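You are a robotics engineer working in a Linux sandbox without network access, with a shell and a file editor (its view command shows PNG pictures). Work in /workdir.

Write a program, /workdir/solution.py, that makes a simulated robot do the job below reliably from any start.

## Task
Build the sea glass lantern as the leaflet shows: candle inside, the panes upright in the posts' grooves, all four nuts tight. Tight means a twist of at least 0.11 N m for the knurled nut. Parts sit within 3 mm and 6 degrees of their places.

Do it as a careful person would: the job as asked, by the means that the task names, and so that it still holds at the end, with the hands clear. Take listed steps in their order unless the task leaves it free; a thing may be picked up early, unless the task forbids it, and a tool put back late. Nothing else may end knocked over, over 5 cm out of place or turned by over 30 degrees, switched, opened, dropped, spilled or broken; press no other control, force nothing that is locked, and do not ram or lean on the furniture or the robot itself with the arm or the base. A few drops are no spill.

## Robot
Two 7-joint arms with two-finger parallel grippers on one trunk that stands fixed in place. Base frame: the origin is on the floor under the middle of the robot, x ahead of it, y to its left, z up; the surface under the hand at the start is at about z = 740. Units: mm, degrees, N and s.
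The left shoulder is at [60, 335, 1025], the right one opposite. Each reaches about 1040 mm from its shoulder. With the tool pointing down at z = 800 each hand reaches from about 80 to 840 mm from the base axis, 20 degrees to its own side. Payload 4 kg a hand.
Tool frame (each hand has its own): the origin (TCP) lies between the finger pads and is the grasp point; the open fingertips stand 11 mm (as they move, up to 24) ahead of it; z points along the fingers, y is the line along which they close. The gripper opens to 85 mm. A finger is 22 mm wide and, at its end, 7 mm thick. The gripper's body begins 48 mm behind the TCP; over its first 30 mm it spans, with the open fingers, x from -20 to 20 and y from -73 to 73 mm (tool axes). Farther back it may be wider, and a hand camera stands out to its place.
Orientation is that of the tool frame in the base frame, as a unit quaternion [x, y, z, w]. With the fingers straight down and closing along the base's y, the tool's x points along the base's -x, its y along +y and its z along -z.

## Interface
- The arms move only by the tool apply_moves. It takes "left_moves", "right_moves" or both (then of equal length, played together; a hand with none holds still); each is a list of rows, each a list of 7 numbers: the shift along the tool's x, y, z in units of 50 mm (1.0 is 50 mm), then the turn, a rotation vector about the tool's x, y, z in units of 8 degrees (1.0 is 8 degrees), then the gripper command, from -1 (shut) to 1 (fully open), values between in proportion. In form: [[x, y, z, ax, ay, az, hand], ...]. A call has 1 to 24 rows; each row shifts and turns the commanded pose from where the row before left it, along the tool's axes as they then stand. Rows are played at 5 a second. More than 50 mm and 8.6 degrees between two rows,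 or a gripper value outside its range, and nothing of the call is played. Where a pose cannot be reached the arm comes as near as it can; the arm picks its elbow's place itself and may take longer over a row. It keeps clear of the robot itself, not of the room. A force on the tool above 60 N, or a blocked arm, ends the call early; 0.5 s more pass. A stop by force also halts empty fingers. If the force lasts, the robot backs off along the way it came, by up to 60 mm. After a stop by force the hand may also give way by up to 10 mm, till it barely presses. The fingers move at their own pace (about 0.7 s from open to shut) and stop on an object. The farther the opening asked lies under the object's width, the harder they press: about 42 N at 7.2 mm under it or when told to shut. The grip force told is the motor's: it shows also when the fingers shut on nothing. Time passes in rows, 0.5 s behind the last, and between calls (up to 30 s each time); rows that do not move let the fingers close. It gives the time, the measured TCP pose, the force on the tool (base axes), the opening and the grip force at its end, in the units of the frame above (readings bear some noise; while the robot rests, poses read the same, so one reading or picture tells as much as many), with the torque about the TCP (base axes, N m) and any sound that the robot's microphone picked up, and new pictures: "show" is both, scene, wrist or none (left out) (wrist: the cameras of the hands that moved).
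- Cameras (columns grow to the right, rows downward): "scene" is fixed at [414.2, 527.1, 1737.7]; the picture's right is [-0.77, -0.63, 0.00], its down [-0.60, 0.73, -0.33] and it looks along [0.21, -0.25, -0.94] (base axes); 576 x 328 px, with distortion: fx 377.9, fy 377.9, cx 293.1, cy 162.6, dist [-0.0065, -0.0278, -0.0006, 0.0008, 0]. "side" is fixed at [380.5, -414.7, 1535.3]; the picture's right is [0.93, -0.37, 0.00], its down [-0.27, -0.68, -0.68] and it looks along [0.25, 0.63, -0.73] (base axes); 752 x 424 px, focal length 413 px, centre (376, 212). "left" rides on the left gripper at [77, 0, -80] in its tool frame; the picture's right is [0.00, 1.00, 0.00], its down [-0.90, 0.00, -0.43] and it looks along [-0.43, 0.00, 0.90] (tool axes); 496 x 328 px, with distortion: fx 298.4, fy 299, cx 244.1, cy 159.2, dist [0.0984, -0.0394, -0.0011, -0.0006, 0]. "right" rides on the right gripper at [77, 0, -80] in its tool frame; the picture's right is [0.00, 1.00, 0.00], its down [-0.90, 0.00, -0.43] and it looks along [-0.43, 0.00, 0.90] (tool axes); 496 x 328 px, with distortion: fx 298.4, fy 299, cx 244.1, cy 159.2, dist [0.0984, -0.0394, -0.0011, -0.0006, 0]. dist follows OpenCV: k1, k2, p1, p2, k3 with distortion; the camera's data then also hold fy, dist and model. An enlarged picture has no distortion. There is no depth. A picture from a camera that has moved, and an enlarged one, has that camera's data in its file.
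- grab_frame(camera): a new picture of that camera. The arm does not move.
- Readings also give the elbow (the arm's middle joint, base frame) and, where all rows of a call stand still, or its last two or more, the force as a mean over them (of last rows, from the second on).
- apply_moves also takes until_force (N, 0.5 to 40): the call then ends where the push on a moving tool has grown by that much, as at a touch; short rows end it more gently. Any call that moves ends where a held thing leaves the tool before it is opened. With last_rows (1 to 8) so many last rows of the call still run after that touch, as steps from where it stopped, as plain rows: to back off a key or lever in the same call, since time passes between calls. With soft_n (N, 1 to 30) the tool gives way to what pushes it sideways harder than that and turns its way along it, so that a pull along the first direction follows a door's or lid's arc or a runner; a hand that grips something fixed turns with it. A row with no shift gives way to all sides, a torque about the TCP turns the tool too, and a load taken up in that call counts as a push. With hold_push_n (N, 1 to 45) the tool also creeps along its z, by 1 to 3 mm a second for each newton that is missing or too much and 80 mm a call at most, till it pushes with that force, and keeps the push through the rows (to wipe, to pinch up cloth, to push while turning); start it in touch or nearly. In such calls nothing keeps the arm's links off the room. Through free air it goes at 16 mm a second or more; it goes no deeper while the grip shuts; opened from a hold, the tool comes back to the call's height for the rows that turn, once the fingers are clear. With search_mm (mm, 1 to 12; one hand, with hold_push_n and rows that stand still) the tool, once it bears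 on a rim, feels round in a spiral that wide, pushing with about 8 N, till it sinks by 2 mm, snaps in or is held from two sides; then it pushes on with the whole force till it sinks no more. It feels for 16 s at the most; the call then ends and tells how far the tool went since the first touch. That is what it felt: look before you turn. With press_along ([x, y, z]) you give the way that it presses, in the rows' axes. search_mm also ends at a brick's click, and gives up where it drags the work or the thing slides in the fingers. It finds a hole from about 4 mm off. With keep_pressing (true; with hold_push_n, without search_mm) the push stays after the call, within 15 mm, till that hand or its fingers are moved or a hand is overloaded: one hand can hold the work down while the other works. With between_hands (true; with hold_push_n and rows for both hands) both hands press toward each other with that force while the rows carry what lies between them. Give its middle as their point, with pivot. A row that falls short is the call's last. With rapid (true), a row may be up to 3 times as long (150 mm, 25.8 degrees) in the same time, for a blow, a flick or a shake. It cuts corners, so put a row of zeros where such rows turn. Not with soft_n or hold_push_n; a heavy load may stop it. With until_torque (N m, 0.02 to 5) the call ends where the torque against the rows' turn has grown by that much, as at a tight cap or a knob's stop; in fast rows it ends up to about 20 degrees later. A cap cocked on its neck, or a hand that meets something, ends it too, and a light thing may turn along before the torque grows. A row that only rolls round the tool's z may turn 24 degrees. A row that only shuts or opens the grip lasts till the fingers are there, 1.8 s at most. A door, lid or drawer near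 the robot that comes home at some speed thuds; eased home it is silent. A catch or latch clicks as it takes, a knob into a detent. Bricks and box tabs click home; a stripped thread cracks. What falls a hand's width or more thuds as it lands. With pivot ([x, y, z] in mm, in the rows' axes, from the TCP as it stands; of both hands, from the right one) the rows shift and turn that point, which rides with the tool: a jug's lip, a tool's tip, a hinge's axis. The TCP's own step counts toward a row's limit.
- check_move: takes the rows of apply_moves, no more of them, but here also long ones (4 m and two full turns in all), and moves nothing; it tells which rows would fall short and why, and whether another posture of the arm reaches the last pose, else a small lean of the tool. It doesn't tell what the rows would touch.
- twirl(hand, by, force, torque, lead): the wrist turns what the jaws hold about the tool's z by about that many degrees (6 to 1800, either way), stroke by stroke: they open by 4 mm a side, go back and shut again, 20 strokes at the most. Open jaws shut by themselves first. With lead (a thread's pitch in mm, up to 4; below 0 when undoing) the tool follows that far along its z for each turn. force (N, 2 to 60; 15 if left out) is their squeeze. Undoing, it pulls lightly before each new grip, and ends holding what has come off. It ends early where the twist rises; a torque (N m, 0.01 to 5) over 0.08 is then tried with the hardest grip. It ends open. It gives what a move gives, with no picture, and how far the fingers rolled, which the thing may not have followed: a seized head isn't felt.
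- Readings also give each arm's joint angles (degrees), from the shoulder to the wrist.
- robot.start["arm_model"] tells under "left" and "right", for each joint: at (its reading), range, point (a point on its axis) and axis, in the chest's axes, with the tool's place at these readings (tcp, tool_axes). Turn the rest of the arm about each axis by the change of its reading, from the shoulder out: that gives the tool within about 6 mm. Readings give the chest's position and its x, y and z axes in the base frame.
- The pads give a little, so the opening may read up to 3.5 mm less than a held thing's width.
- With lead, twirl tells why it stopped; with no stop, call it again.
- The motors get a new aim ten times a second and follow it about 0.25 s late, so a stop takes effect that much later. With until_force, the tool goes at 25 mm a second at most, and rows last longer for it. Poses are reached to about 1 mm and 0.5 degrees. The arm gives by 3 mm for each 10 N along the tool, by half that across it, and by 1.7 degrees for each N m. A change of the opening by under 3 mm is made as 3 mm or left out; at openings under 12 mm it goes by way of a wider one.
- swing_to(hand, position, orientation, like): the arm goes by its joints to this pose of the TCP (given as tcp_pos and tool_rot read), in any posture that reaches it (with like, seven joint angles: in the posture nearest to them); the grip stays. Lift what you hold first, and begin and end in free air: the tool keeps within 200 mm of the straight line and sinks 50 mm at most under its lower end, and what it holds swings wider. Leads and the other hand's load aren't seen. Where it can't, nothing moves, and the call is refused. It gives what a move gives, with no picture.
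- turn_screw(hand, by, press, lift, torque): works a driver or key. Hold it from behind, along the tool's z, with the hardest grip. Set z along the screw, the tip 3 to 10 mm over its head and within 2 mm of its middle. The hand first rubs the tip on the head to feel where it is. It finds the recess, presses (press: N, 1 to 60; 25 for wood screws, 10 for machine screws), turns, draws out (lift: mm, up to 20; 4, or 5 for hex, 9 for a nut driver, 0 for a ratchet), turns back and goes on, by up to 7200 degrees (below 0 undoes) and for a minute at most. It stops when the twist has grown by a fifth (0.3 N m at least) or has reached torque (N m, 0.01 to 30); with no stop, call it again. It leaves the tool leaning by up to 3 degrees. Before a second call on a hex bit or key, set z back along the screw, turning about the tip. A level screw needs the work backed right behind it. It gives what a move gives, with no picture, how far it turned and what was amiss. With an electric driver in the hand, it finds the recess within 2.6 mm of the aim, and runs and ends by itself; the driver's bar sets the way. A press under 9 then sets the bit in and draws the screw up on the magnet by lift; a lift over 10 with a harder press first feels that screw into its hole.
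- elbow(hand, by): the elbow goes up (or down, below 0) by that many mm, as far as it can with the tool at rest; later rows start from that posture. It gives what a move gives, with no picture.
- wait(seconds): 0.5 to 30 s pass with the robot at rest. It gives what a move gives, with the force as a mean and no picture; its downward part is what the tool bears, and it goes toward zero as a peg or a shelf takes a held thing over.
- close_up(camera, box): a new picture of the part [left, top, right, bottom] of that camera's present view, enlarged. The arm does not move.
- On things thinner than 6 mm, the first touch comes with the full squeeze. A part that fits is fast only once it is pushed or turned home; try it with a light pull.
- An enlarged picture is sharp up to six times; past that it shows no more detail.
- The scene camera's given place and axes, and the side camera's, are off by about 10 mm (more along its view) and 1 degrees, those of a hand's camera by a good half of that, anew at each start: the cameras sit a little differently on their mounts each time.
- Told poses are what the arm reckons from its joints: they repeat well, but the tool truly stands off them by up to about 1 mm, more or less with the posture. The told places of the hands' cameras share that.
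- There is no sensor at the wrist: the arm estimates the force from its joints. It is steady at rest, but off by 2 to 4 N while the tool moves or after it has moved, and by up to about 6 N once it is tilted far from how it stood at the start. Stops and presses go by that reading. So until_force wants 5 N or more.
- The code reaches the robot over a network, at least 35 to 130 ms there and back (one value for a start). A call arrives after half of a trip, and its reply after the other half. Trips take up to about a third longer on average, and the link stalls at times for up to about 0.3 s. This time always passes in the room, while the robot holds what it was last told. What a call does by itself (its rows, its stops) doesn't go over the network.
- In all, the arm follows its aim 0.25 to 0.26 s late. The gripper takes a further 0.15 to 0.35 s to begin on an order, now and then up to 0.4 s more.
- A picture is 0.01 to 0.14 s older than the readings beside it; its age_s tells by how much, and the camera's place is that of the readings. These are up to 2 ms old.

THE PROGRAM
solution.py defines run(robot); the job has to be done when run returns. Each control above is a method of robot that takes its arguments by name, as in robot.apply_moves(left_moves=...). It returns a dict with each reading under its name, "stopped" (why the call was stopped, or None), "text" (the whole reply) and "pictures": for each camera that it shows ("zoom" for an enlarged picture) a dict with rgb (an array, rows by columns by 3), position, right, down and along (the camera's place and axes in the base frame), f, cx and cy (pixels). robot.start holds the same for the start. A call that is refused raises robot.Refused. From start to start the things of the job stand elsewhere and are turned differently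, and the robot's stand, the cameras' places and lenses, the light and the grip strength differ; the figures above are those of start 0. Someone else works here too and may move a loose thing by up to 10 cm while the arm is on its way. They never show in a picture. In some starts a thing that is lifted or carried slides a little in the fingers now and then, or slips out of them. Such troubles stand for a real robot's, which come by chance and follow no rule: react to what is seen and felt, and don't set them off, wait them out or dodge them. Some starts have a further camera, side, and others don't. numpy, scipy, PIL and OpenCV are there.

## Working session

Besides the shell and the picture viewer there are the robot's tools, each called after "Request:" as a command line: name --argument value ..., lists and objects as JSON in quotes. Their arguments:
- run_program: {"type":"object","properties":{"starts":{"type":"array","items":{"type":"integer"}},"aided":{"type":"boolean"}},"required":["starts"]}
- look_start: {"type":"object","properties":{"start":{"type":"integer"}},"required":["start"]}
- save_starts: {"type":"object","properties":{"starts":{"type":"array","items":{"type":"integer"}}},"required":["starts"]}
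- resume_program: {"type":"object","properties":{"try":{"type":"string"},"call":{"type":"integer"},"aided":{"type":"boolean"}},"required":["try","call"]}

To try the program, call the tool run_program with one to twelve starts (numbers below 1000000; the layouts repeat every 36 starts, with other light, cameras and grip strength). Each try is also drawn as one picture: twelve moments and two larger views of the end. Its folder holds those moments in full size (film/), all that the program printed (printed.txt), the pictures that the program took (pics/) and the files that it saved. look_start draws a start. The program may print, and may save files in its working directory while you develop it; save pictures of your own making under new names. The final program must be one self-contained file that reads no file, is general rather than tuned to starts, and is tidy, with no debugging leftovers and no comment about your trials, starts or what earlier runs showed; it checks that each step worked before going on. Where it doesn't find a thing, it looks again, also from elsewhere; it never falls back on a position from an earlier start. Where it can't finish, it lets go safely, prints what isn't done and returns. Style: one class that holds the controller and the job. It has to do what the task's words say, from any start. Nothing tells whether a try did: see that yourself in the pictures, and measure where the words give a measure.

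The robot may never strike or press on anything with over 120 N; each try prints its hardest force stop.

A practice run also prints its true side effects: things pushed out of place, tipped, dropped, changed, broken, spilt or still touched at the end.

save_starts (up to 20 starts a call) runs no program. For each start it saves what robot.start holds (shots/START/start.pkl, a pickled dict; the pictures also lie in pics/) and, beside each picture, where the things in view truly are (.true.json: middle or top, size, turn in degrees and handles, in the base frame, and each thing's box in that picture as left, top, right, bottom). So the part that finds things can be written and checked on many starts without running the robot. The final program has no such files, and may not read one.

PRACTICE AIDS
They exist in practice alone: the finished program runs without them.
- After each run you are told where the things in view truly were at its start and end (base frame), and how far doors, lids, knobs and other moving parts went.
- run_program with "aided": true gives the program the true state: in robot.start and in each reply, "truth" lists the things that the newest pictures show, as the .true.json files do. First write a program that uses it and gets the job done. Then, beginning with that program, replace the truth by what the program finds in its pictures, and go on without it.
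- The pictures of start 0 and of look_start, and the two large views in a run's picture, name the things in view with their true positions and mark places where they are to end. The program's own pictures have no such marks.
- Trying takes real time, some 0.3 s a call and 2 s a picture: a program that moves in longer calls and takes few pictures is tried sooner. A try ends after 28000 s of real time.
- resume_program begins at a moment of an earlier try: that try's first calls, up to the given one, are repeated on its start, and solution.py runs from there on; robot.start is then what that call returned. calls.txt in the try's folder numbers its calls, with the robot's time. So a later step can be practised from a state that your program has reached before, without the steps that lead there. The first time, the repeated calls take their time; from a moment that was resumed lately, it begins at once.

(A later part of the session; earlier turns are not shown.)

```bash
cd /workdir; sed -n 1,420p dev/p3_job.py
```

```text
from p2_parts import *


# ---------------------------------------------------------------- finding things in pictures

def glass_only(view):
    """A view with all but the blue and green things hidden."""
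    cool = (np.minimum(view.lab[..., 1], view.lab[..., 2]) < -22).astype(np.uint8)
    return Record(**{**vars(view), "grains": {}, "clear": view.clear * cv2.dilate(cool, np.ones((7, 7), np.uint8))})


def glass_colour(views, pose):
    """Whether the pane at a pose is blue or green; None if it is neither."""
    points = apply(pose, [(x, 0, 92) for x in range(-40, 41, 4)])
    pixels = [project(view, points)[0] for view in views]
    seen = np.vstack([sample(view.lab, where)[in_sight(view, where)] for view, where in zip(views, pixels)])
    _, red, yellow = np.median(seen, axis=0) if len(seen) else np.zeros(3)
    return None if min(red, yellow) > -15 else "blue" if yellow < red else "green"


def best_fit(views, shape, hits, freedom, reaches=(2.0, 1.2, 0.7, 0.5, 0.35), axes=None):
    """The best (score, pose) among the fits from some rough matches."""
    return max((fit(views, shape, pose, freedom, reaches, axes) for _, pose in hits),
               key=lambda hit: hit[0], default=(0.0, None))


def distinct(hits, count):
    """The best matches that stand apart."""
    kept = []
    for hit in sorted(hits, key=lambda hit: -hit[0]):
        if len(kept) < count and hit[0] > 0.1 and all(apart(hit[1], other[1]) > 15 for other in kept):
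            kept.append(hit)
    return kept


def middle_of(kind, pose):
    return apply(pose, kind.solids[0][:3])


def size_of(kind):
    return 2 * norm(kind.solids[0][3:6])


def is_on_roof(part):
    return part.pose[2, 3] > BOARD_TOP + 100


# ---------------------------------------------------------------- the controller and the job

class LanternBuilder:
    """Moves the robot, keeps track of the kit and builds the lantern. A step that fails raises RuntimeError."""

    def __init__(self, robot):
        self.robot = robot
        self.troubles = RuntimeError, robot.Refused
        self.opening = WIDE_OPEN
        self.tool, self.width, self.readings = self.pose_in(robot.start, "left"), WIDE_OPEN, robot.start
        self.mount = self.board = self.held = None
        self.base = Record(kind=BASE, pose=None)
        self.loose, self.built, self.holders, self.misses = [], [], [], []

    # ------------------------------------------------------------ moving

    @staticmethod
    def pose_in(reply, hand):
        pose = shift(*reply[hand + "_tcp_pos"])
        pose[:3, :3] = Rotation.from_quat(reply[hand + "_tool_rot"]).as_matrix()
        return pose

    def call(self, control, **arguments):
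        reply = getattr(self.robot, control)(**arguments)
        self.tool, self.width, self.readings = self.pose_in(reply, "left"), reply["left_grip_width"], reply
        if self.held and self.width < self.held.kind.width / 2:
            name, self.held = self.held.kind.name, None
            raise RuntimeError(f"the {name} {LOST}")
        return reply

    def rows(self, here, poses, step):
        rows = []
        for pose in poses:
            start, way, spin = here, (pose - here)[:3, 3], turn_of(inv(here) @ pose)
            count = int(max(norm(way) / step, norm(spin) / 8)) + 1
            for share in np.arange(1, count + 1) / count:
                there = shift(*share * way) @ start @ turn(*share * spin)
                change, here = inv(here) @ there, there
                rows.append(np.r_[change[:3, 3] / 50, turn_of(change) / 8, 2 * self.opening / WIDE_OPEN - 1].tolist())
        return rows

    def follow(self, poses, step, **options):
        """Takes the tool through poses; tells whether it got to the end without being stopped."""
        rows = self.rows(self.tool, poses, step)
        return not any(self.call("apply_moves", left_moves=rows[first:first + 24], **options)["stopped"]
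                       for first in range(0, len(rows), 24))

    def glide(self, *poses, step=40.0):
        """Takes the tool through poses in free air; if it falls short, tries once more with the elbow raised."""
        for path in (poses, poses[-1:]):
            if not self.follow(path + path[-1:], step):
                self.call("wait", seconds=1.0)
                raise RuntimeError("the arm was stopped on its way")
            if norm((self.tool - path[-1])[:3, 3]) < 8 and norm(turn_of(inv(self.tool) @ path[-1])) < 3:
                return
            with suppress(self.robot.Refused):
                self.call("elbow", hand="left", by=200)
        raise RuntimeError("the arm fell short of its aim")

    def press(self, height, step, force):
        """Lowers the tool gently to a height, or until it touches something."""
        self.follow([shift(z=height - self.tool[2, 3]) @ self.tool], step, until_force=force)

    def set_fingers(self, opening):
        self.opening = float(opening)
        self.follow([self.tool], 1.0)

    def aloft(self, tool):
        """A pose raised until the hand and its load clear everything. Beside the roofed lantern, nuts are kept low."""
        points, cruise = hand_points(WIDE_OPEN, 20), CRUISE if self.has_roof() else CRUISE - 35
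        if self.held:
            points = np.vstack([points, apply(self.held.hold, corners_of(self.held.kind.solids[0]))])
        points = apply(tool, points)
        if self.held and self.has_roof():
            away = norm(points[:, :2] - self.base.pose[:2, 3], axis=1)
            cruise = np.interp(away, (130, 200), (cruise, BOARD_TOP + HOLDER_HEIGHT + 15))
        return shift(z=max((cruise - points[:, 2]).max(), 0)) @ tool

    def travel(self, goal):
        """Goes up, across no higher than need be, and on to a pose."""
        self.raise_elbow()
        start, end = self.aloft(self.tool), self.aloft(goal)
        level = min(start[2, 3], end[2, 3]) if self.held else np.inf
        across = [self.aloft(shift(z=min(level - pose[2, 3], 0)) @ pose) for pose in stages(start, end)]
        path = stages(self.tool, start) + across + stages(across[-1] if across else start, goal)
        if path:
            self.glide(*map(within_reach, path))

    def get_ready(self):
        """Parks the right hand aside and puts the left arm in a posture with room to roll either way."""
        right = self.pose_in(self.robot.start, "right")
        self.call("apply_moves", right_moves=self.rows(right, [placed(right, (300, -560, 1080))], 40.0))
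        self.unwind()

    def unwind(self):
        """Lifts the hand well clear and swings the arm into a posture with room to roll either way."""
        self.follow([within_reach(shift(z=rise) @ self.aloft(self.tool)) for rise in (0, 50)], 30.0)
        rest = shift(z=50) @ self.aloft(REST)
        with suppress(self.robot.Refused):
            self.call("swing_to", hand="left", position=rest[:3, 3].tolist(), like=[0, 20, 0, 90, 0, 60, 0],
                      orientation=Rotation.from_matrix(rest[:3, :3]).as_quat().tolist())

    def raise_elbow(self):
        """Brings the elbow back on top if it has drifted aside, and the arm into its usual posture if it has left that."""
        joints = self.readings["left_joint angles"]
        if joints[1] < 0 or abs(joints[2]) > 95:
            self.unwind()
        elif abs((self.readings["left_elbow"] - SHOULDER) @ unit(np.cross(wrist_of(self.tool), (0, 0, 1)))) > 110:
            self.call("elbow", hand="left", by=200)

    def roll_to(self, angle, step=23.0, **options):
        """Rolls the upright tool to an angle clockwise from facing outward; tells whether it got there unstopped."""
        way = angle - wrap(heading(wrist_of(self.tool)) - heading(self.tool[:3, 0]))
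        count = int(abs(way) / step) + 1
        row = [0, 0, 0, 0, 0, way / count / 8, 2 * self.opening / WIDE_OPEN - 1]
        return not self.call("apply_moves", left_moves=[row] * count, **options)["stopped"]

    # ------------------------------------------------------------ what stands where

    def has_roof(self):
        return any(part.kind is ROOF for part in self.built)

    def ground(self, point, kind):
        """The height at which a loose part of a kind rests at a place; a nut may have fallen on the roof."""
        if kind is NUT and self.has_roof() and np.abs(apply(inv(self.base.pose), (*point[:2], 0))[:2]).max() < 70:
            return self.base.pose[2, 3] + NUT_HOME
        return BOARD_TOP if distance(BOARD.solids, apply(inv(self.board), (*point[:2], TABLE))) < 0 else TABLE

    def in_holder(self, pose):
        """The pose of a pane as its top shows it, drawn back over the slot of the holder in which it may lean."""
        for holder in self.holders:
            along, across, _ = (inv(holder) @ pose)[:3, 3]
            if abs(along) < 40 and abs(across) < 10:
                return shift(*holder[:3, 1] * (np.clip(across, -1.5, 1.5) - across)) @ pose
        return pose

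    def lantern(self, *added):
        """The base with all that is on it, as one shape."""
        edges, solids = [BASE.edges], list(BASE.solids)
        for part in self.built + list(added):
            edges.append(moved_edges(part.seat, part.kind.edges[::1 if part.kind is ROOF else 3]))
            solids += [(*apply(part.seat, solid[:3]), *np.abs(part.seat[:3, :3]).round() @ solid[3:6], solid[6])
                       for solid in part.kind.solids]
        return make_shape(edges, solids, count=1)

    def crowding(self, tool, part):
        """How tight it is for the hand at a pose, with all but one part in its way; infinite where it would touch."""
        points = apply(tool, hand_points(part.kind.opening, part.kind.width))
        if min(points[:, 2].min() - TABLE, distance(BOARD.solids, apply(inv(self.board), points)).min()) < 0.2:
            return np.inf
        gap = self.clearance(points, part)
        return np.inf if gap < 2.5 else max(12 - gap, 0) / 3

    def clearance(self, points, *spared):
        """How far points keep from the board's edge, the leaflet behind it and the parts, but for some."""
        things = [(part.pose, part.kind.solids) for part in self.loose + [self.base] if all(part is not other for other in spared)]
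        things += [(self.base.pose @ part.seat, ROOFED if part.kind is ROOF else part.kind.solids) for part in self.built]
        things += [(pose, [block(36, 11.5, 0, HOLDER_HEIGHT)]) for pose in self.holders]
        things += [(shift(z=-9.5) @ self.board, BOARD.solids),
                   (self.board @ shift(185, 0, -12) @ turn(y=12), [block(40, 370, 0, 350, (40, 0))])]
        middle = points.mean(0)
        span = norm(points - middle, axis=1).max() + 100
        return min(distance(solids, apply(inv(pose), points)).min() for pose, solids in things
                   if distance(solids, apply(inv(pose), middle)) < span or solids is BOARD.solids)

    def plan(self, part, goals, entry, grips=None):
        """The easiest way to take a part and to lower it, from `entry` above, to one of some poses; or None."""
        kind, best, least = part.kind, None, np.inf
        picks = []
        for (bother, hold), angle in product(grips or kind.grips, kind.leans):
            lean = turn(x=angle)
            tool, up = part.pose @ lean @ hold, 36 * (part.pose @ lean if kind is PANE else np.eye(4))[:3, 2]
            bother += 4 * sum(apart(tool, miss) < 15 and abs(tool[:, 1] @ miss[:, 1]) > 0.8 for miss in self.misses)
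            picks.append((bother + abs(angle) / 2 + max(strain(tool), strain(shift(*up) @ tool)), lean, hold, up))
        for taking, lean, hold, up in sorted(picks, key=lambda pick: pick[0]):
            if taking < least:
                taking += self.crowding(part.pose @ lean @ hold, part)
            for goal in goals if taking < least else []:
                cost = taking + max(strain(goal @ hold), strain(shift(z=entry + kind.slack + 4) @ goal @ hold))
                if cost < least:
                    cost += self.crowding(goal @ hold, part)
                if cost < least:
                    best, least = Record(cost=cost, grip=hold, lean=lean, up=up, goal=goal), cost - 0.1
        return best

    def plan_to_seats(self, part, seats):
        """The easiest way to take a part, as it lies, to one of some seats, with the camera ending on top; or None."""
        goals = [self.base.pose @ seat @ spin for seat, spin in product(seats, part.kind.alike)]
        return self.plan(part, goals, part.kind.entry, [grip for grip in part.kind.grips if grip[1][2, 0] > -0.01])

    def plan_shift(self, part, seats=()):
        """A way to set a part down nearer and more upright, best so that it can next be taken to a seat; or None."""
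        spots, chosen = self.free_spots(part)[:9:2] if part.kind is not PANE else [], None
        for plan in filter(None, (self.plan(part, spot @ rests, 10) for rests, spot in product(part.kind.lays, spots))):
            pose, part.pose = part.pose, plan.goal
            will_do = not seats or self.plan_to_seats(part, seats)
            part.pose, chosen = pose, chosen or plan
            if will_do:
                return plan
        return chosen

    # ------------------------------------------------------------ looking

    def hiding(self, load):
        """The corners of what covers part of the hand camera's picture."""
        corners = [corners_of(np.add(solid, (0, 0, 0, 1, 0.5, 1, 0))) for solid in finger_blocks(self.width)[:8]]
        if load and self.held:
            corners += [apply(self.held.hold, corners_of(np.add(solid, (0, 0, 0, 2, 2, 2, 0))))
                        for solid in self.held.kind.solids]
        return [apply(self.tool, points) for points in corners]

    def picture(self, pixel=FRAME / 2, height=FRAME[1]):
        half = FRAME / 2 * np.clip(height / FRAME[1], 1 / 6, 1)
        middle = np.clip(pixel, half, FRAME - half)
        box = np.round(np.r_[middle - half, middle + half]).astype(int).tolist()
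        return self.robot.close_up(camera="left", box=box)["pictures"]["zoom"]

    def look(self, point=None, size=None, load=True):
        """The hand camera's whole view, or its enlarged view of so many mm round a point."""
        camera = self.tool @ self.mount
        if point is None:
            return make_view(self.picture(), camera, self.hiding(load))
        pixel, depth = project(Record(camera=camera, **vars(self.lens)), point)
        return make_view(self.picture(pixel, self.lens.f * size / max(depth, 1)), camera, self.hiding(load))

    def calibrate(self):
        """Finds how the camera truly sits on the hand, from how the open fingers show in it."""
        told = self.robot.start["pictures"]["left"]
        camera = shift(*told["position"])
        camera[:3, :3] = Rotation.from_matrix(np.c_[told["right"], told["down"], told["along"]]).as_matrix()
        rough = inv(self.pose_in(self.robot.start, "left")) @ camera
        self.lens = Record(f=told["f"], centre=np.array([told["cx"], told["cy"]]))
        for aside in (0, -120, 120):
            self.glide(placed(downward(0, 18), (530, 330 + aside, 1020)))
            view = make_view(self.picture(), rough)
            hits = match(view, FINGERS, [shift(*rough[:3, 2] * depth) for depth in range(-24, 25, 2)], 30, normal=rough[:3, 2])
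            _, pose = best_fit([view], FINGERS, hits[:3], (9, 9, 9, 0.3, 0.3, 0.3))
            pixels, depths = project(view, apply(pose, [(4, -46, -9), (4, 46, -9)]))
            views = [make_view(self.picture(pixel, 42 * view.f / depth), rough) for pixel, depth in zip(pixels, depths)]
            score, pose = fit(views, FINGERS, pose, (9, 9, 9, 3, 3, 3), (1.0, 0.6, 0.4, 0.3, 0.2, 0.2, 0.15))
            if score > 0.6 and norm(turn_of(pose)) < 3:
                self.mount = inv(pose) @ rough
                return
        raise RuntimeError("the hand camera doesn't show the fingers")

    def spot(self, views, kind, rests):
        """The likeliest places of a kind of part in views from straight above, as (score, pose)."""
        found, levels = [], [BOARD_TOP] + [BOARD_TOP + NUT_HOME] * (kind is NUT and self.has_roof())
        for view, level in product(views, levels):
            under = shift(*view.camera[:2, 3], level) @ rests
            hits = match(glass_only(view) if kind is PANE else view, kind, under, count=kind.count + 2)
            for _, pose in distinct(hits, kind.count + 3):
                foot, drop = pose[:3, 3], level - self.ground(pose[:3, 3], kind)
                pose = placed(pose, on_plane(view, project(view, foot)[0], foot - (0, 0, drop)))
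                hits = match(view, kind, [pose @ turn(z=angle) for angle in (-3, 0, 3) if abs(drop) < 20], 12)
                score, pose = best_fit([view], kind, hits[:1], (5, 5, 0, 0, 0, 5), (3, 2, 1))
                if score:
                    found.append((score * in_sight(view, seen_edges(view, kind, pose)[1]).mean() ** 0.5, pose))
        return distinct(found, 3 * kind.count + 2)

    def survey(self):
        """Looks the table over, from more places if something is missing, and notes where everything is."""
        self.set_fingers(WIDE_OPEN)
        views = []
        for stations in OVERVIEWS:
            for x, y, yaw in stations:
                tool = downward(yaw, 25.5)
                self.travel(within_reach(placed(tool, (x, y, TABLE + 400) - (tool @ self.mount)[:3, 3])))
                views.append(self.look())
            found = self.find_board(views) and self.find_lantern(views)
            if found and self.find_loose(views, fallen=stations is not OVERVIEWS[0]):
                return
        if not found:
            raise RuntimeError("the base isn't to be seen on its board")

    def find_board(self, views):
        if self.board is None:
            turns = [turn(z=angle) for angle in range(-6, 7)]
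            hits = [match(view, BOARD, shift(*view.camera[:2, 3], BOARD_TOP) @ turns)[0] for view in views]
            score, board = best_fit(views, BOARD, hits, (9, 9, 0, 0, 0, 3), (6, 3, 2, 1))
            self.board = board if score > 0.4 else None
        return self.board is not None

    def find_lantern(self, views):
        """Notes the base's pose, by the quarter turn that keeps its label where it was; tells whether it was seen."""
        rests = spins(3, 180 if len(self.built) > 1 else 90)
        score, pose = max(self.spot(views, self.lantern(), rests), key=lambda hit: hit[0], default=(0.0, None))
        if score > 0.3:
            quarters = 0 if self.base.pose is None else round(turn_of(inv(pose) @ self.base.pose)[2] / 90)
            self.base.pose = pose @ turn(z=90 * quarters)
        return score > 0.3

    def find_loose(self, views, fallen):
        """Notes the parts that aren't on the lantern yet; tells whether all of them were seen."""
        self.loose = []
        for kind in (ROOF, PANE, POST, CANDLE, NUT):
            missing = kind.count - sum(part.kind is kind for part in self.built)
            sure = 1.0 if kind is LEAFLET[len(self.built)][0] else 0.7 if kind is NUT else 0.5
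            for score, pose in self.spot(views, kind, kind.rests + kind.falls * fallen) if missing else []:
                part = Record(kind=kind, pose=pose, colour=glass_colour(views, pose) if kind is PANE else None)
                if missing and score > 0.3 and (kind is not PANE or part.colour) and self.stands_free(part):
                    if score > sure or self.examine(part) and self.stands_free(part):
                        self.loose.append(part)
                        missing -= 1
        self.holders += [part.pose for part in self.loose
                         if part.kind is PANE and all(apart(part.pose, holder) > 40 for holder in self.holders)]
        return len(self.loose + self.built) == len(LEAFLET)

    def stands_free(self, part):
        """Whether a part that seems to show stands before the leaflet, and where no other is known to be."""
        middle, others = middle_of(part.kind, part.pose), [(other.kind, other.pose) for other in self.loose]
        if is_on_roof(part):
            others += [(NUT, self.base.pose @ other.seat) for other in self.built if other.kind is NUT]
        else:
            others.append((BASE, self.base.pose))
        return apply(inv(self.board), middle)[0] < 175 and all(
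            distance(kind.solids, apply(inv(pose), (*middle[:2], pose[2, 3] + 5))) > 5 for kind, pose in others)

    def viewpoints(self, part, span, slant):
        """Poses from which the camera sees a part from about so far off and so slanted: the best from each of three sides."""
        point, found = middle_of(part.kind, part.pose), []
        for yaw in heading(point - SHOULDER) + np.array([0, 70, -70]):
            options = []
            for pitch in (0, 12, 25, 38, 50):
                camera = downward(yaw, pitch) @ self.mount
                tool = within_reach(self.aloft(placed(downward(yaw, pitch), point - apply(camera, (0, 0, span)))))
                camera = tool @ self.mount
                sight = point - camera[:3, 3]
                hidden = self.clearance(point - np.linspace(0.08, 0.8, 40)[:, None] * sight, part) < 10
                off_middle, off_plumb = np.degrees(np.arccos(np.clip([unit(sight) @ camera[:3, 2], -unit(sight)[2]], -1, 1)))
                options.append((strain(tool) + 9 * hidden + (off_middle / 10) ** 2 + ((off_plumb - slant) / (5 if part.kind is NUT else 10)) ** 2, tool))
            found.append(min(options, key=lambda option: option[0]))
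        return [tool for cost, tool in sorted(found, key=lambda option: option[0]) if cost < np.inf]

    def examine(self, part):
        """Goes to look at a loose part closely, from a second side if need be; tells whether it is there."""
        for tool in self.viewpoints(part, 300 if part.kind is ROOF else 250, 25 if part.kind is NUT else 12)[:2]:
            self.travel(tool)
            if self.sight(part, afresh=True):
                return part.kind is not POST or tilt_of(part.pose) < 45 or self.examine_fallen(part)
        return False

    def examine_fallen(self, part):
        """Measures a long part that has fallen over from three sides, since either end may rest on something."""
        kind, middle, views = part.kind, middle_of(part.kind, part.pose), []
        nearer = unit((self.tool @ self.mount)[:3, 3] - middle)
        for tool in self.viewpoints(part, 250, 30):
            self.travel(tool)
            views.append(self.look(middle, size_of(kind) + 45))
        poses = [placed(part.pose, middle + rise * nearer) @ turn(y=tilt, z=roll) @ shift(*-middle_of(kind, turn()))
                 for rise, tilt, roll in product(range(-21, 31, 3), range(-16, 17, 4), (-15, 0, 15))]
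        hits = sorted(((support(views, kind, pose, 1.0), pose) for pose in poses), key=lambda hit: -hit[0])
        score, part.pose = best_fit(views, kind, hits[:12], (9,) * 6, (3, 2, 1.2, 0.7, 0.5))
        return score > 0.45

    def guesses(self, part):
        """The ways in which a part may rest where it was last seen."""
        kind, middle = part.kind, middle_of(part.kind, part.pose)
        return shift(*middle[:2], self.ground(middle, kind)) @ (kind.rests + kind.falls)

    def sight(self, part, afresh=False):
        """Measures a loose part from where the hand is; tells whether it was seen."""
        kind, fits = part.kind, []
        view = self.look(middle_of(kind, part.pose), size_of(kind) + (45 if afresh else 20))
        hits = match(view, kind, self.guesses(part) if afresh else [part.pose], 20, cell=0.4 if kind is NUT else 0.8)
        for _, pose in hits[:8 if kind is NUT else 5]:
            aslant = kind is NUT and 0.1 < abs(pose[2, 2]) < 0.98
            axes = placed(turn(z=heading(pose[:3, 1]) - 90), middle_of(kind, pose))
            fits.append(fit([view], kind, pose, (5, 5, 0.3 * (kind is ROOF), 0, 3 * aslant, 5), axes=axes))
        score, pose = max(fits, key=lambda hit: (hit[0] - 0.4) * len(seen_edges(view, kind, hit[1])[0]), default=(0.0, None))
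        if score > 0.45:
            part.pose = self.in_holder(pose) if kind is PANE else pose
        return score > 0.45
```

```bash
cd /workdir; sed -n 420,840p dev/p3_job.py
```

```text
        return score > 0.45

    def sight_lantern(self, seat=np.eye(4)):
        """Measures the lantern from where the hand is, most closely at the rods by a seat; tells whether it was seen."""
        shape, view = self.lantern(), self.look()
        for angles, reach in (([0], 4), (range(-42, 43, 3), 130)):
            hits = match(view, shape, [self.base.pose @ turn(z=angle) for angle in angles], reach, cell=1.2)
            hits = [match(view, shape, [pose], 10)[0] for _, pose in hits[:4]]
            score, pose = best_fit([view], shape, hits, (5, 5, 0.1, 0, 0, 3))
            if score > 0.35:
                break
        else:
            return False
        tips = apply(pose, np.c_[RODS, np.full(4, ROD_TOP - 3)][np.argsort(norm(RODS - seat[:2, 3], axis=1))])
        tips = tips[in_sight(view, project(view, tips)[0])][:2]
        views = [self.look(tip, 36) for tip in tips]
        if views:
            nuts = [moved_edges(part.seat, NUT.edges[::3]) for part in self.built if part.kind is NUT]
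            shape, spare = make_shape([ROD_TIPS.edges] + nuts, shape.solids), 0.5 * (len(views) - 1)
            rod = shift(*tips[0, :2], pose[2, 3])
            hits = [(score, pose)] + [(score, there @ inv(rod) @ pose)
                                      for score, there in match(views[0], ROD_TIP, [rod], 3, cell=0.25)]
            score, closer = best_fit(views, shape, hits, (1, 1, spare, 0, 0, spare), (1.3, 0.9, 0.6, 0.4, 0.3))
            pose = closer if score > 0.4 else pose
        self.base.pose = pose
        return True

    def sight_built(self, part):
        """Measures a part at its seat on the lantern from where the hand is; tells whether it was seen."""
        kind, top = part.kind, part.kind.solids[0][2] + part.kind.solids[0][5]
        shape = make_shape([moved_edges(part.seat, kind.edges)], self.lantern(part).solids)
        axes = shift(*apply(self.base.pose @ part.seat, (0, 0, top)))
        view = self.look(axes[:3, 3], 3 * kind.solids[0][3] + 30)
        tilts = [turn()] + [turn(*way) for way in circle(2, 8) if kind is ROOF]
        guesses = [axes @ tilt @ turn(z=angle) @ inv(axes) @ self.base.pose for tilt in tilts
                   for angle in ((-7, 0, 7) if kind is POST else (0,))]
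        freedom = (2, 2, 2, 2, 2, 5) if kind is ROOF else (2, 2, 0.3, 0.5, 0.5, 5 * (kind is POST or kind is PANE))
        score, pose = best_fit([view], shape, match(view, shape, guesses, 3, cell=0.5)[:4], freedom, axes=axes)
        part.pose = (pose if score > 0.4 else self.base.pose) @ part.seat
        return score > 0.4

    def examine_built(self, part):
        """Measures how a part stands off its seat on the lantern, from farther off if need be."""
        if part.kind is ROOF or not self.sight_built(part):
            part.pose, self.opening = self.base.pose @ part.seat, WIDE_OPEN
            for tool in self.viewpoints(part, 280, 5):
                self.travel(tool)
                if self.sight_built(part):
                    break
            else:
                raise RuntimeError(f"the {part.kind.name} doesn't show in its place")
        return inv(self.base.pose @ part.seat) @ part.pose

    def examine_lantern(self):
        self.opening = WIDE_OPEN
        for tool in self.viewpoints(self.base, 340, 0):
            self.travel(tool)
            if self.sight_lantern():
                return
        raise RuntimeError("the lantern isn't where it was")

    def read_label(self):
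        """Turns the base's frame so that its red label lies on the -y side."""
        self.examine_lantern()
        strips = np.array([[(x, -y, 15) for x in range(-24, 25, 4)] for y in np.arange(72, 80, 0.25)])
        for closer in (False, True):
            redness = []
            for spin in spins(90):
                side = self.base.pose @ spin
                if closer:
                    self.travel(within_reach(shift(*apply(side, (0, -90, 0))[:2] - (self.tool @ self.mount)[:2, 3]) @ self.tool))
                view = self.look(apply(side, (0, -76, 12)), 80)
                redness.append(np.median(sample(view.lab, project(view, apply(side, strips))[0])[..., 1], axis=1).max())
            if np.diff(np.sort(redness))[-1] > 10:
                self.base.pose = self.base.pose @ spins(90)[int(np.argmax(redness))]
                return
        raise RuntimeError("the base's label isn't to be seen")

    def gauge(self):
        """Measures how the held part sits in the fingers; gives how far it has slid down. A pane shows only edge-on."""
        if self.held.kind is PANE:
            return 0.0
        part, pads = self.held, self.tool @ shift(z=fingertip(self.width) - 11)
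        kind, pose = part.kind, self.tool @ part.hold
        pixels = project(Record(camera=self.tool @ self.mount, **vars(self.lens)), apply(pose, corners_of(kind.solids[0])))[0]
        low, high = np.clip([pixels.min(0) - 20, pixels.max(0) + 20], 0, FRAME)
        view = make_view(self.picture((low + high) / 2, ((high - low) / FRAME).max() * FRAME[1]),
                         self.tool @ self.mount, self.hiding(False))
        freedom = (3, 0.3, 3, 0.3, 3, 0 if kind is CANDLE else 0.5)
        score, found = fit([view], kind, pose, freedom, axes=pads)
        slid = [shift(z=-down) @ pads @ turn(y=angle) @ inv(pads) @ pose
                for down in range(-3, 28, 3) for angle in (range(-15, 16, 3) if down in (0, 6) else (-2, 0, 2))]
        other = best_fit([view], kind, match(view, kind, slid, 6, cell=0.5, normal=pads[:3, 2])[:3], freedom, axes=pads)
        if other[0] > score + 0.03:
            score, found = other
        if score < 0.3:
            raise RuntimeError(f"the {kind.name} doesn't show in the fingers")
        part.hold = inv(self.tool) @ found
        return pose[2, 3] - found[2, 3]

    def lookout(self, tool, seat):
        """A pose near another, and turned alike, from which the rods by a seat show past the held part."""
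        view, options = self.look(), []
        view.clear = cv2.erode(view.clear, np.ones((25, 25), np.uint8))
        tips = apply(self.base.pose, np.c_[RODS, np.full(4, ROD_TOP)])
        deck = apply(self.base.pose, skin(BASE.solids[:1], 40))
        worth = np.where(norm(RODS - seat[:2, 3], axis=1) < 60, 3.0, 1.0)
        level = turn(z=heading(tool[:3, 0]))
        for way in product((-160, -120, -90, -60, -30, 0, 30), (-150, -110, -70, -35, 0, 35, 70, 110, 150), (0, 40, 80)):
            option = within_reach(shift(*apply(level, way)) @ self.aloft(tool))
            view.camera = option @ self.mount
            shown = np.sort(worth * in_sight(view, project(view, tips)[0]))[-2:].sum()
            shown += 2 * in_sight(view, project(view, deck)[0]).mean()
            options.append((shown - norm((option - tool)[:3, 3]) / 120 - min(strain(option), 99) / 5, option))
        return max(options, key=lambda option: option[0])[1]

    # ------------------------------------------------------------ handling parts

    def grasp(self, part, plan):
        """Closes the fingers on a part, after a last look at it from just above. A grip that fails is remembered."""
        kind = part.kind
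        self.opening = kind.opening
        aim = part.pose @ plan.lean @ plan.grip
        self.misses.append(aim)
        self.travel(within_reach(shift(z=60) @ aim))
        if not self.sight(part):
            raise RuntimeError(f"the {kind.name} isn't where it was")
        tool = part.pose @ plan.lean @ plan.grip
        if apart(tool, aim) > 8:
            raise RuntimeError(f"the {kind.name} has been moved")
        self.glide(shift(*plan.up) @ tool)
        self.reach_for(tool, kind)
        self.set_fingers(0)
        if abs(self.width - kind.width) > 3:
            raise RuntimeError(f"the fingers missed the {kind.name}")
        self.misses.pop()

    def reach_for(self, tool, kind):
        """Moves the open fingers gently round a part."""
        self.follow([tool], 5.0, until_force=8)
        if self.tool[2, 3] - tool[2, 3] > 4:
            raise RuntimeError(f"something is in the fingers' way at the {kind.name}")

    def take(self, part, plan):
        """Grips a part, lifts it a little and looks whether it is held well."""
        self.grasp(part, plan)
        part.pose = part.pose @ plan.lean
        part.hold = inv(self.tool) @ part.pose
        part.hold = shift(y=-apply(part.hold, plan.grip[:3, 3])[1]) @ part.hold
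        self.loose = [other for other in self.loose if other is not part]
        self.held = part
        self.glide(shift(*plan.up) @ self.tool, step=8.0)
        if self.gauge() > 12:
            raise RuntimeError(f"the {part.kind.name} has slid to the fingertips")

    def let_go(self):
        """Opens the fingers and draws them up off the part."""
        opening = self.held.kind.opening if self.held else min(self.width + 14, WIDE_OPEN)
        self.held = None
        self.set_fingers(opening)
        self.glide(within_reach(shift(z=35) @ self.tool), step=15.0)

    def lower(self, pose, entry):
        """Lowers the held part to a pose, into a place that begins `entry` above it; backs out if it lands too high."""
        goal, slack = pose @ inv(self.held.hold), self.held.kind.slack
        home, clear = goal[2, 3], entry + slack
        if apart(self.tool, goal) > 8:
            self.travel(within_reach(shift(z=clear + 10) @ goal))
        self.glide(shift(z=clear + 2) @ goal)
        self.press(home + max(entry - 12, -3), 1.5, 6)
        if 2 < self.tool[2, 3] - home < entry - 6:
            self.press(min(home + slack, self.tool[2, 3]), 5.0, 12)
            self.press(home - 4, 1.5, 8)
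        if not entry or self.tool[2, 3] - home < slack:
            return True
        self.glide(shift(z=home + clear + 10 - self.tool[2, 3]) @ self.tool, step=10.0)
        return False

    def insert(self, seat):
        """Brings the held part to its seat on the lantern, feeling round for the way in if it lands on something."""
        part, entry = self.held, self.held.kind.entry
        for offsets in part.kind.feeling:
            self.travel(self.lookout(shift(z=entry) @ self.base.pose @ seat @ inv(part.hold), seat))
            self.gauge()
            if not self.sight_lantern(seat):
                raise RuntimeError("the lantern isn't where it was")
            if any(self.lower(shift(*offset) @ self.base.pose @ seat, entry) for offset in offsets):
                break
        else:
            raise RuntimeError(f"the {part.kind.name} doesn't go into its place")
        if part.kind is ROOF:
            self.follow([shift(*offset, -1.5) @ self.tool for offset in [*circle(1.2, 8), (0, 0)]], 5.0)
        self.let_go()

    def set_down(self, pose):
        """Puts the held part down on the table, on the board or into its holder."""
        part = self.held
        entry = HOLDER_HEIGHT if part.kind is PANE else 0
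        for offsets in FEELING:
            if any(self.lower(shift(*offset) @ pose, entry) for offset in offsets):
                break
            with suppress(RuntimeError):
                self.gauge()
        else:
            self.press(self.tool[2, 3] - entry - 15, 1.5, 6)
        self.let_go()
        part.pose = pose
        self.loose.append(part)

    def free_spots(self, part):
        """Level places within easy reach, the roomiest and nearest first."""
        found = []
        for x, y in product(range(400, 700, 40), range(-100, 620, 40)):
            rim_gap = abs(distance([block(170, 370, -999, 999)], apply(inv(self.board), (x, y, TABLE))))
            if rim_gap > part.kind.solids[0][3] + 20 and 430 < norm((x, y) - SHOULDER[:2]) < 640:
                room = min(self.clearance(np.array([(x, y, BOARD_TOP + 150.0)]), part),
                           *[norm(other.pose[:2, 3] - (x, y)) - norm(other.kind.solids[0][3:5]) for other in self.loose + [self.base] if other is not part])
                found.append((min(room, 110) - norm(part.pose[:2, 3] - (x, y)) / 20, shift(x, y, self.ground((x, y), part.kind))))
        return [pose for _, pose in sorted(found, key=lambda spot: -spot[0])]

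    def shift_over(self, part, seats=()):
        """Sets a part down elsewhere, as a step toward a grip that will do for taking it to one of some seats."""
        plan = self.plan_shift(part, seats)
        if not plan:
            raise RuntimeError(f"there is no way to grip the {part.kind.name}")
        self.take(part, plan)
        self.set_down(plan.goal)

    # ------------------------------------------------------------ the job

    def draw_base_near(self):
        """Slides the base toward the robot by its ring, if the arm can't work all round it where it stands."""
        for _ in range(3):
            if norm(self.base.pose[:2, 3] - SHOULDER[:2]) < EASY_REACH + 15:
                return
            slide, in_the_way = self.slide_for_base()
            if norm(slide[:3, 3]) < 5:
                return
            for nut in in_the_way:
                self.examine(nut)
                self.shift_over(nut)
            plan = self.plan(self.base, [slide @ self.base.pose], 0)
            if not plan:
                raise RuntimeError("the base is out of reach")
            self.grasp(self.base, plan)
            self.follow([slide @ self.tool], 5.0, until_force=20)
            self.base.pose = slide @ self.base.pose
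            self.let_go()
            self.examine_lantern()

    def slide_for_base(self):
        """The shortest slide that brings the base within easy reach, and the nuts that lie in its way."""
        base, nuts, options = self.base, [part for part in self.loose if part.kind is NUT], []
        outline = apply(base.pose, rim(oblong(77, 77), 15, 1, 6)[:, :3])
        margin = min(self.clearance(outline, base, *nuts) - 1, 8)
        for length, way in product(range(0, 130, 8), circle(1, 36)):
            path = np.linspace(0.2, 1, 5)[:, None] * (*length * way, 0)
            excess = norm((base.pose[:3, 3] + path[-1] - SHOULDER)[:2]) - EASY_REACH
            if length == 0 or way @ (SHOULDER[:2] - base.pose[:2, 3]) > 0:
                gap = self.clearance((outline + path[:, None]).reshape(-1, 3), base, *nuts)
                near = [nut for nut in nuts if distance(BASE.solids, apply(inv(base.pose), nut.pose[:3, 3] - path)).min() < 30]
                if gap > margin:
                    options.append((6 * max(excess, 0) + length + 50 * len(near) - min(gap, 20), shift(*path[-1]), near))
        return min(options, key=lambda option: option[0])[1:]

    def mount_part(self, kind, seats, colour):
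        """Takes a loose part of a kind, the highest or else the farthest, to one of some seats that is still free."""
        seats = [seat for seat in seats if all(part.kind is not kind or apart(part.seat, seat) > 1 for part in self.built)]
        choice = [part for part in self.loose if part.kind is kind and part.colour == colour]
        if not choice:
            raise RuntimeError(f"no loose {kind.name} is to be seen")
        choice.sort(key=lambda part: (is_on_roof(part), norm(part.pose[:2, 3] - SHOULDER[:2])), reverse=True)
        part = next((part for part in choice if self.plan_to_seats(part, seats) or self.plan_shift(part)), choice[0])
        part.seat = min(seats, key=lambda seat: apart(self.base.pose @ seat, part.pose))
        if apart(self.base.pose @ part.seat, part.pose) > 6 or tilt_of(part.pose) > 20:
            self.seat_part(part, self.plan_mounting(part, seats))
        if kind is NUT:
            self.tighten(part)
        self.loose = [other for other in self.loose if other is not part]
        self.built.append(part)

    def plan_mounting(self, part, seats):
        """The way to take a part to one of some seats, after setting it down otherwise where there is none."""
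        for _ in range(5):
            if not self.examine(part):
                raise RuntimeError(f"the {part.kind.name} isn't where it was")
            plan = self.plan_to_seats(part, seats)
            if plan:
                return plan
            self.shift_over(part, seats)
        raise RuntimeError(f"the {part.kind.name} doesn't come to lie so that it can be mounted")

    def seat_part(self, part, plan):
        """Puts a part on the lantern, and looks whether it sits right; if not, lifts it and puts it in anew."""
        kind, part.seat = part.kind, inv(self.base.pose) @ plan.goal
        for _ in range(3):
            self.take(part, plan)
            try:
                self.insert(part.seat)
            except RuntimeError:
                if self.held or apart(self.tool, self.base.pose @ part.seat) > 30:
                    raise
                self.let_go()
            off = self.examine_built(part)
            if norm((middle_of(kind, off) - middle_of(kind, turn()))[:2]) < 3.2 and (kind is not ROOF or tilt_of(off) < 1):
                return
            plan.lean, plan.up = turn(), (0, 0, 36)
        raise RuntimeError(f"the {kind.name} doesn't sit right")

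    def square_posts(self):
        """Looks whether the panes have twisted any post, and pushes that straight against its rod."""
        for _ in range(4):
            self.examine_lantern()
            twisted = [part for part in self.built if part.kind is POST and abs(turn_of(self.examine_built(part))[2]) > 3]
            if not twisted:
                return
            self.opening = 10.0
            for post in twisted:
                faces = [shift(*post.seat[:2, 3], 106 + fingertip(10)) @ spin @ shift(x=20) for spin in spins(90)]
                face, tool = min(((self.base.pose @ face, self.base.pose @ face @ downward(yaw))
                                  for face in faces for yaw in (0, 180) if np.abs(face[:2, 3]).max() > 60),
                                 key=lambda option: strain(option[1]))
                ready = shift(*8 * face[:3, 0]) @ tool
                self.travel(shift(z=25) @ ready)
                self.glide(ready, step=10.0)
                self.follow([tool, tool], 1.5, until_force=6)
                self.glide(ready, shift(z=40) @ ready, step=10.0)

    def sight_nut(self, part):
        """Measures a nut on its rod from two sides; gives how far it stands above the roof."""
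        top, views = apply(self.base.pose, (*part.seat[:2, 3], ROD_TOP)), []
        self.opening = 50.0
        for yaw in (40, -40):
            self.travel(within_reach(placed(downward(heading(top - SHOULDER) + yaw), top + (0, 0, 82))))
            views.append(self.look(top, 50))
        hits = match(views[0], NUT, [shift(*top - (0, 0, depth)) for depth in (12, 8, 4)], 12, cell=0.4)
        score, part.pose = best_fit(views, NUT, hits, (3, 3, 5, 2, 2, 0), (3, 2, 1.2, 0.7, 0.5))
        if score < 0.45 or part.pose[2, 3] < self.base.pose[2, 3] + NUT_HOME - 2:
            raise RuntimeError("the nut doesn't show upright on its rod")
        return part.pose[2, 3] - self.base.pose[2, 3] - NUT_HOME

    def stroke(self, angle, step):
        """Takes a new hold of the nut between the fingers and turns it on; tells whether the twist stopped it."""
        self.set_fingers(32)
        self.roll_to(-angle / 2)
        self.set_fingers(0)
        if abs(self.width - NUT.width) > 3:
            raise RuntimeError("the fingers missed the nut on its rod")
        return not self.roll_to(angle / 2, step, until_torque=TWIST)

    def tighten(self, part):
        """Runs a nut down its rod, fast and then slowly, till it resists twice in a row or the pads slip round it."""
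        gap = self.sight_nut(part)
        for strokes in (8, 5, 8, 5):
            tool = placed(downward(heading(part.pose[:3, 3] - SHOULDER)), part.pose[:3, 3])
            tool[2, 3] = self.base.pose[2, 3] + NUT_LOOSE + fingertip(NUT.width)
            self.opening = 32.0
            self.glide(shift(z=20) @ tool)
            self.reach_for(tool, NUT)
            for _ in range(int((min(gap, 4.6) - 0.5) / THREAD_PITCH * 360 / 315)):
                if self.stroke(315, 23.0):
                    break
            resists = any(self.stroke(180, 7.6) and self.stroke(45, 4.0) for _ in range(strokes))
            self.let_go()
            self.roll_to(0)
            before, gap = gap, self.sight_nut(part)
            if resists and gap < 1.2 or before - gap < 0.5 and gap < 2.2:
                part.seat = shift(*part.seat[:2, 3], NUT_HOME)
                return
        raise RuntimeError("the nut doesn't run down to the roof")

    def empty_hand(self):
        """Puts back what is held, lets go and lifts the hand clear."""
        if self.held:
            self.set_down(self.held.pose)
        elif self.opening == 0:
            self.let_go()
        self.travel(within_reach(self.aloft(self.tool)))

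    def assemble(self):
        """Looks how things stand and does the leaflet's steps that are still to be done."""
        if self.mount is None:
            self.get_ready()
            self.calibrate()
        self.empty_hand()
        self.survey()
        if not self.built:
            self.read_label()
            self.draw_base_near()
        for kind, seats, colour in LEAFLET[len(self.built):]:
            if kind is ROOF:
                self.square_posts()
            self.mount_part(kind, seats, colour)

    def build(self):
        """Does the job, taking it up again after each setback, and ends with the hand empty and clear."""
        setbacks = Counter()
        while len(self.built) < len(LEAFLET) and setbacks[len(self.built)] < 12:
            try:
                self.assemble()
            except self.troubles as trouble:
                print(f"Setback: {trouble}.")
                setbacks[len(self.built)] += 1 if LOST in str(trouble) else 2
        with suppress(*self.troubles):
            self.empty_hand()
            self.travel(REST)
        undone = [kind.name for kind, _, _ in LEAFLET[len(self.built):]]
        print("Not done: " + ", ".join(undone) if undone else "The lantern is built and its nuts are tight.")


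def run(robot):
    LanternBuilder(robot).build()
```

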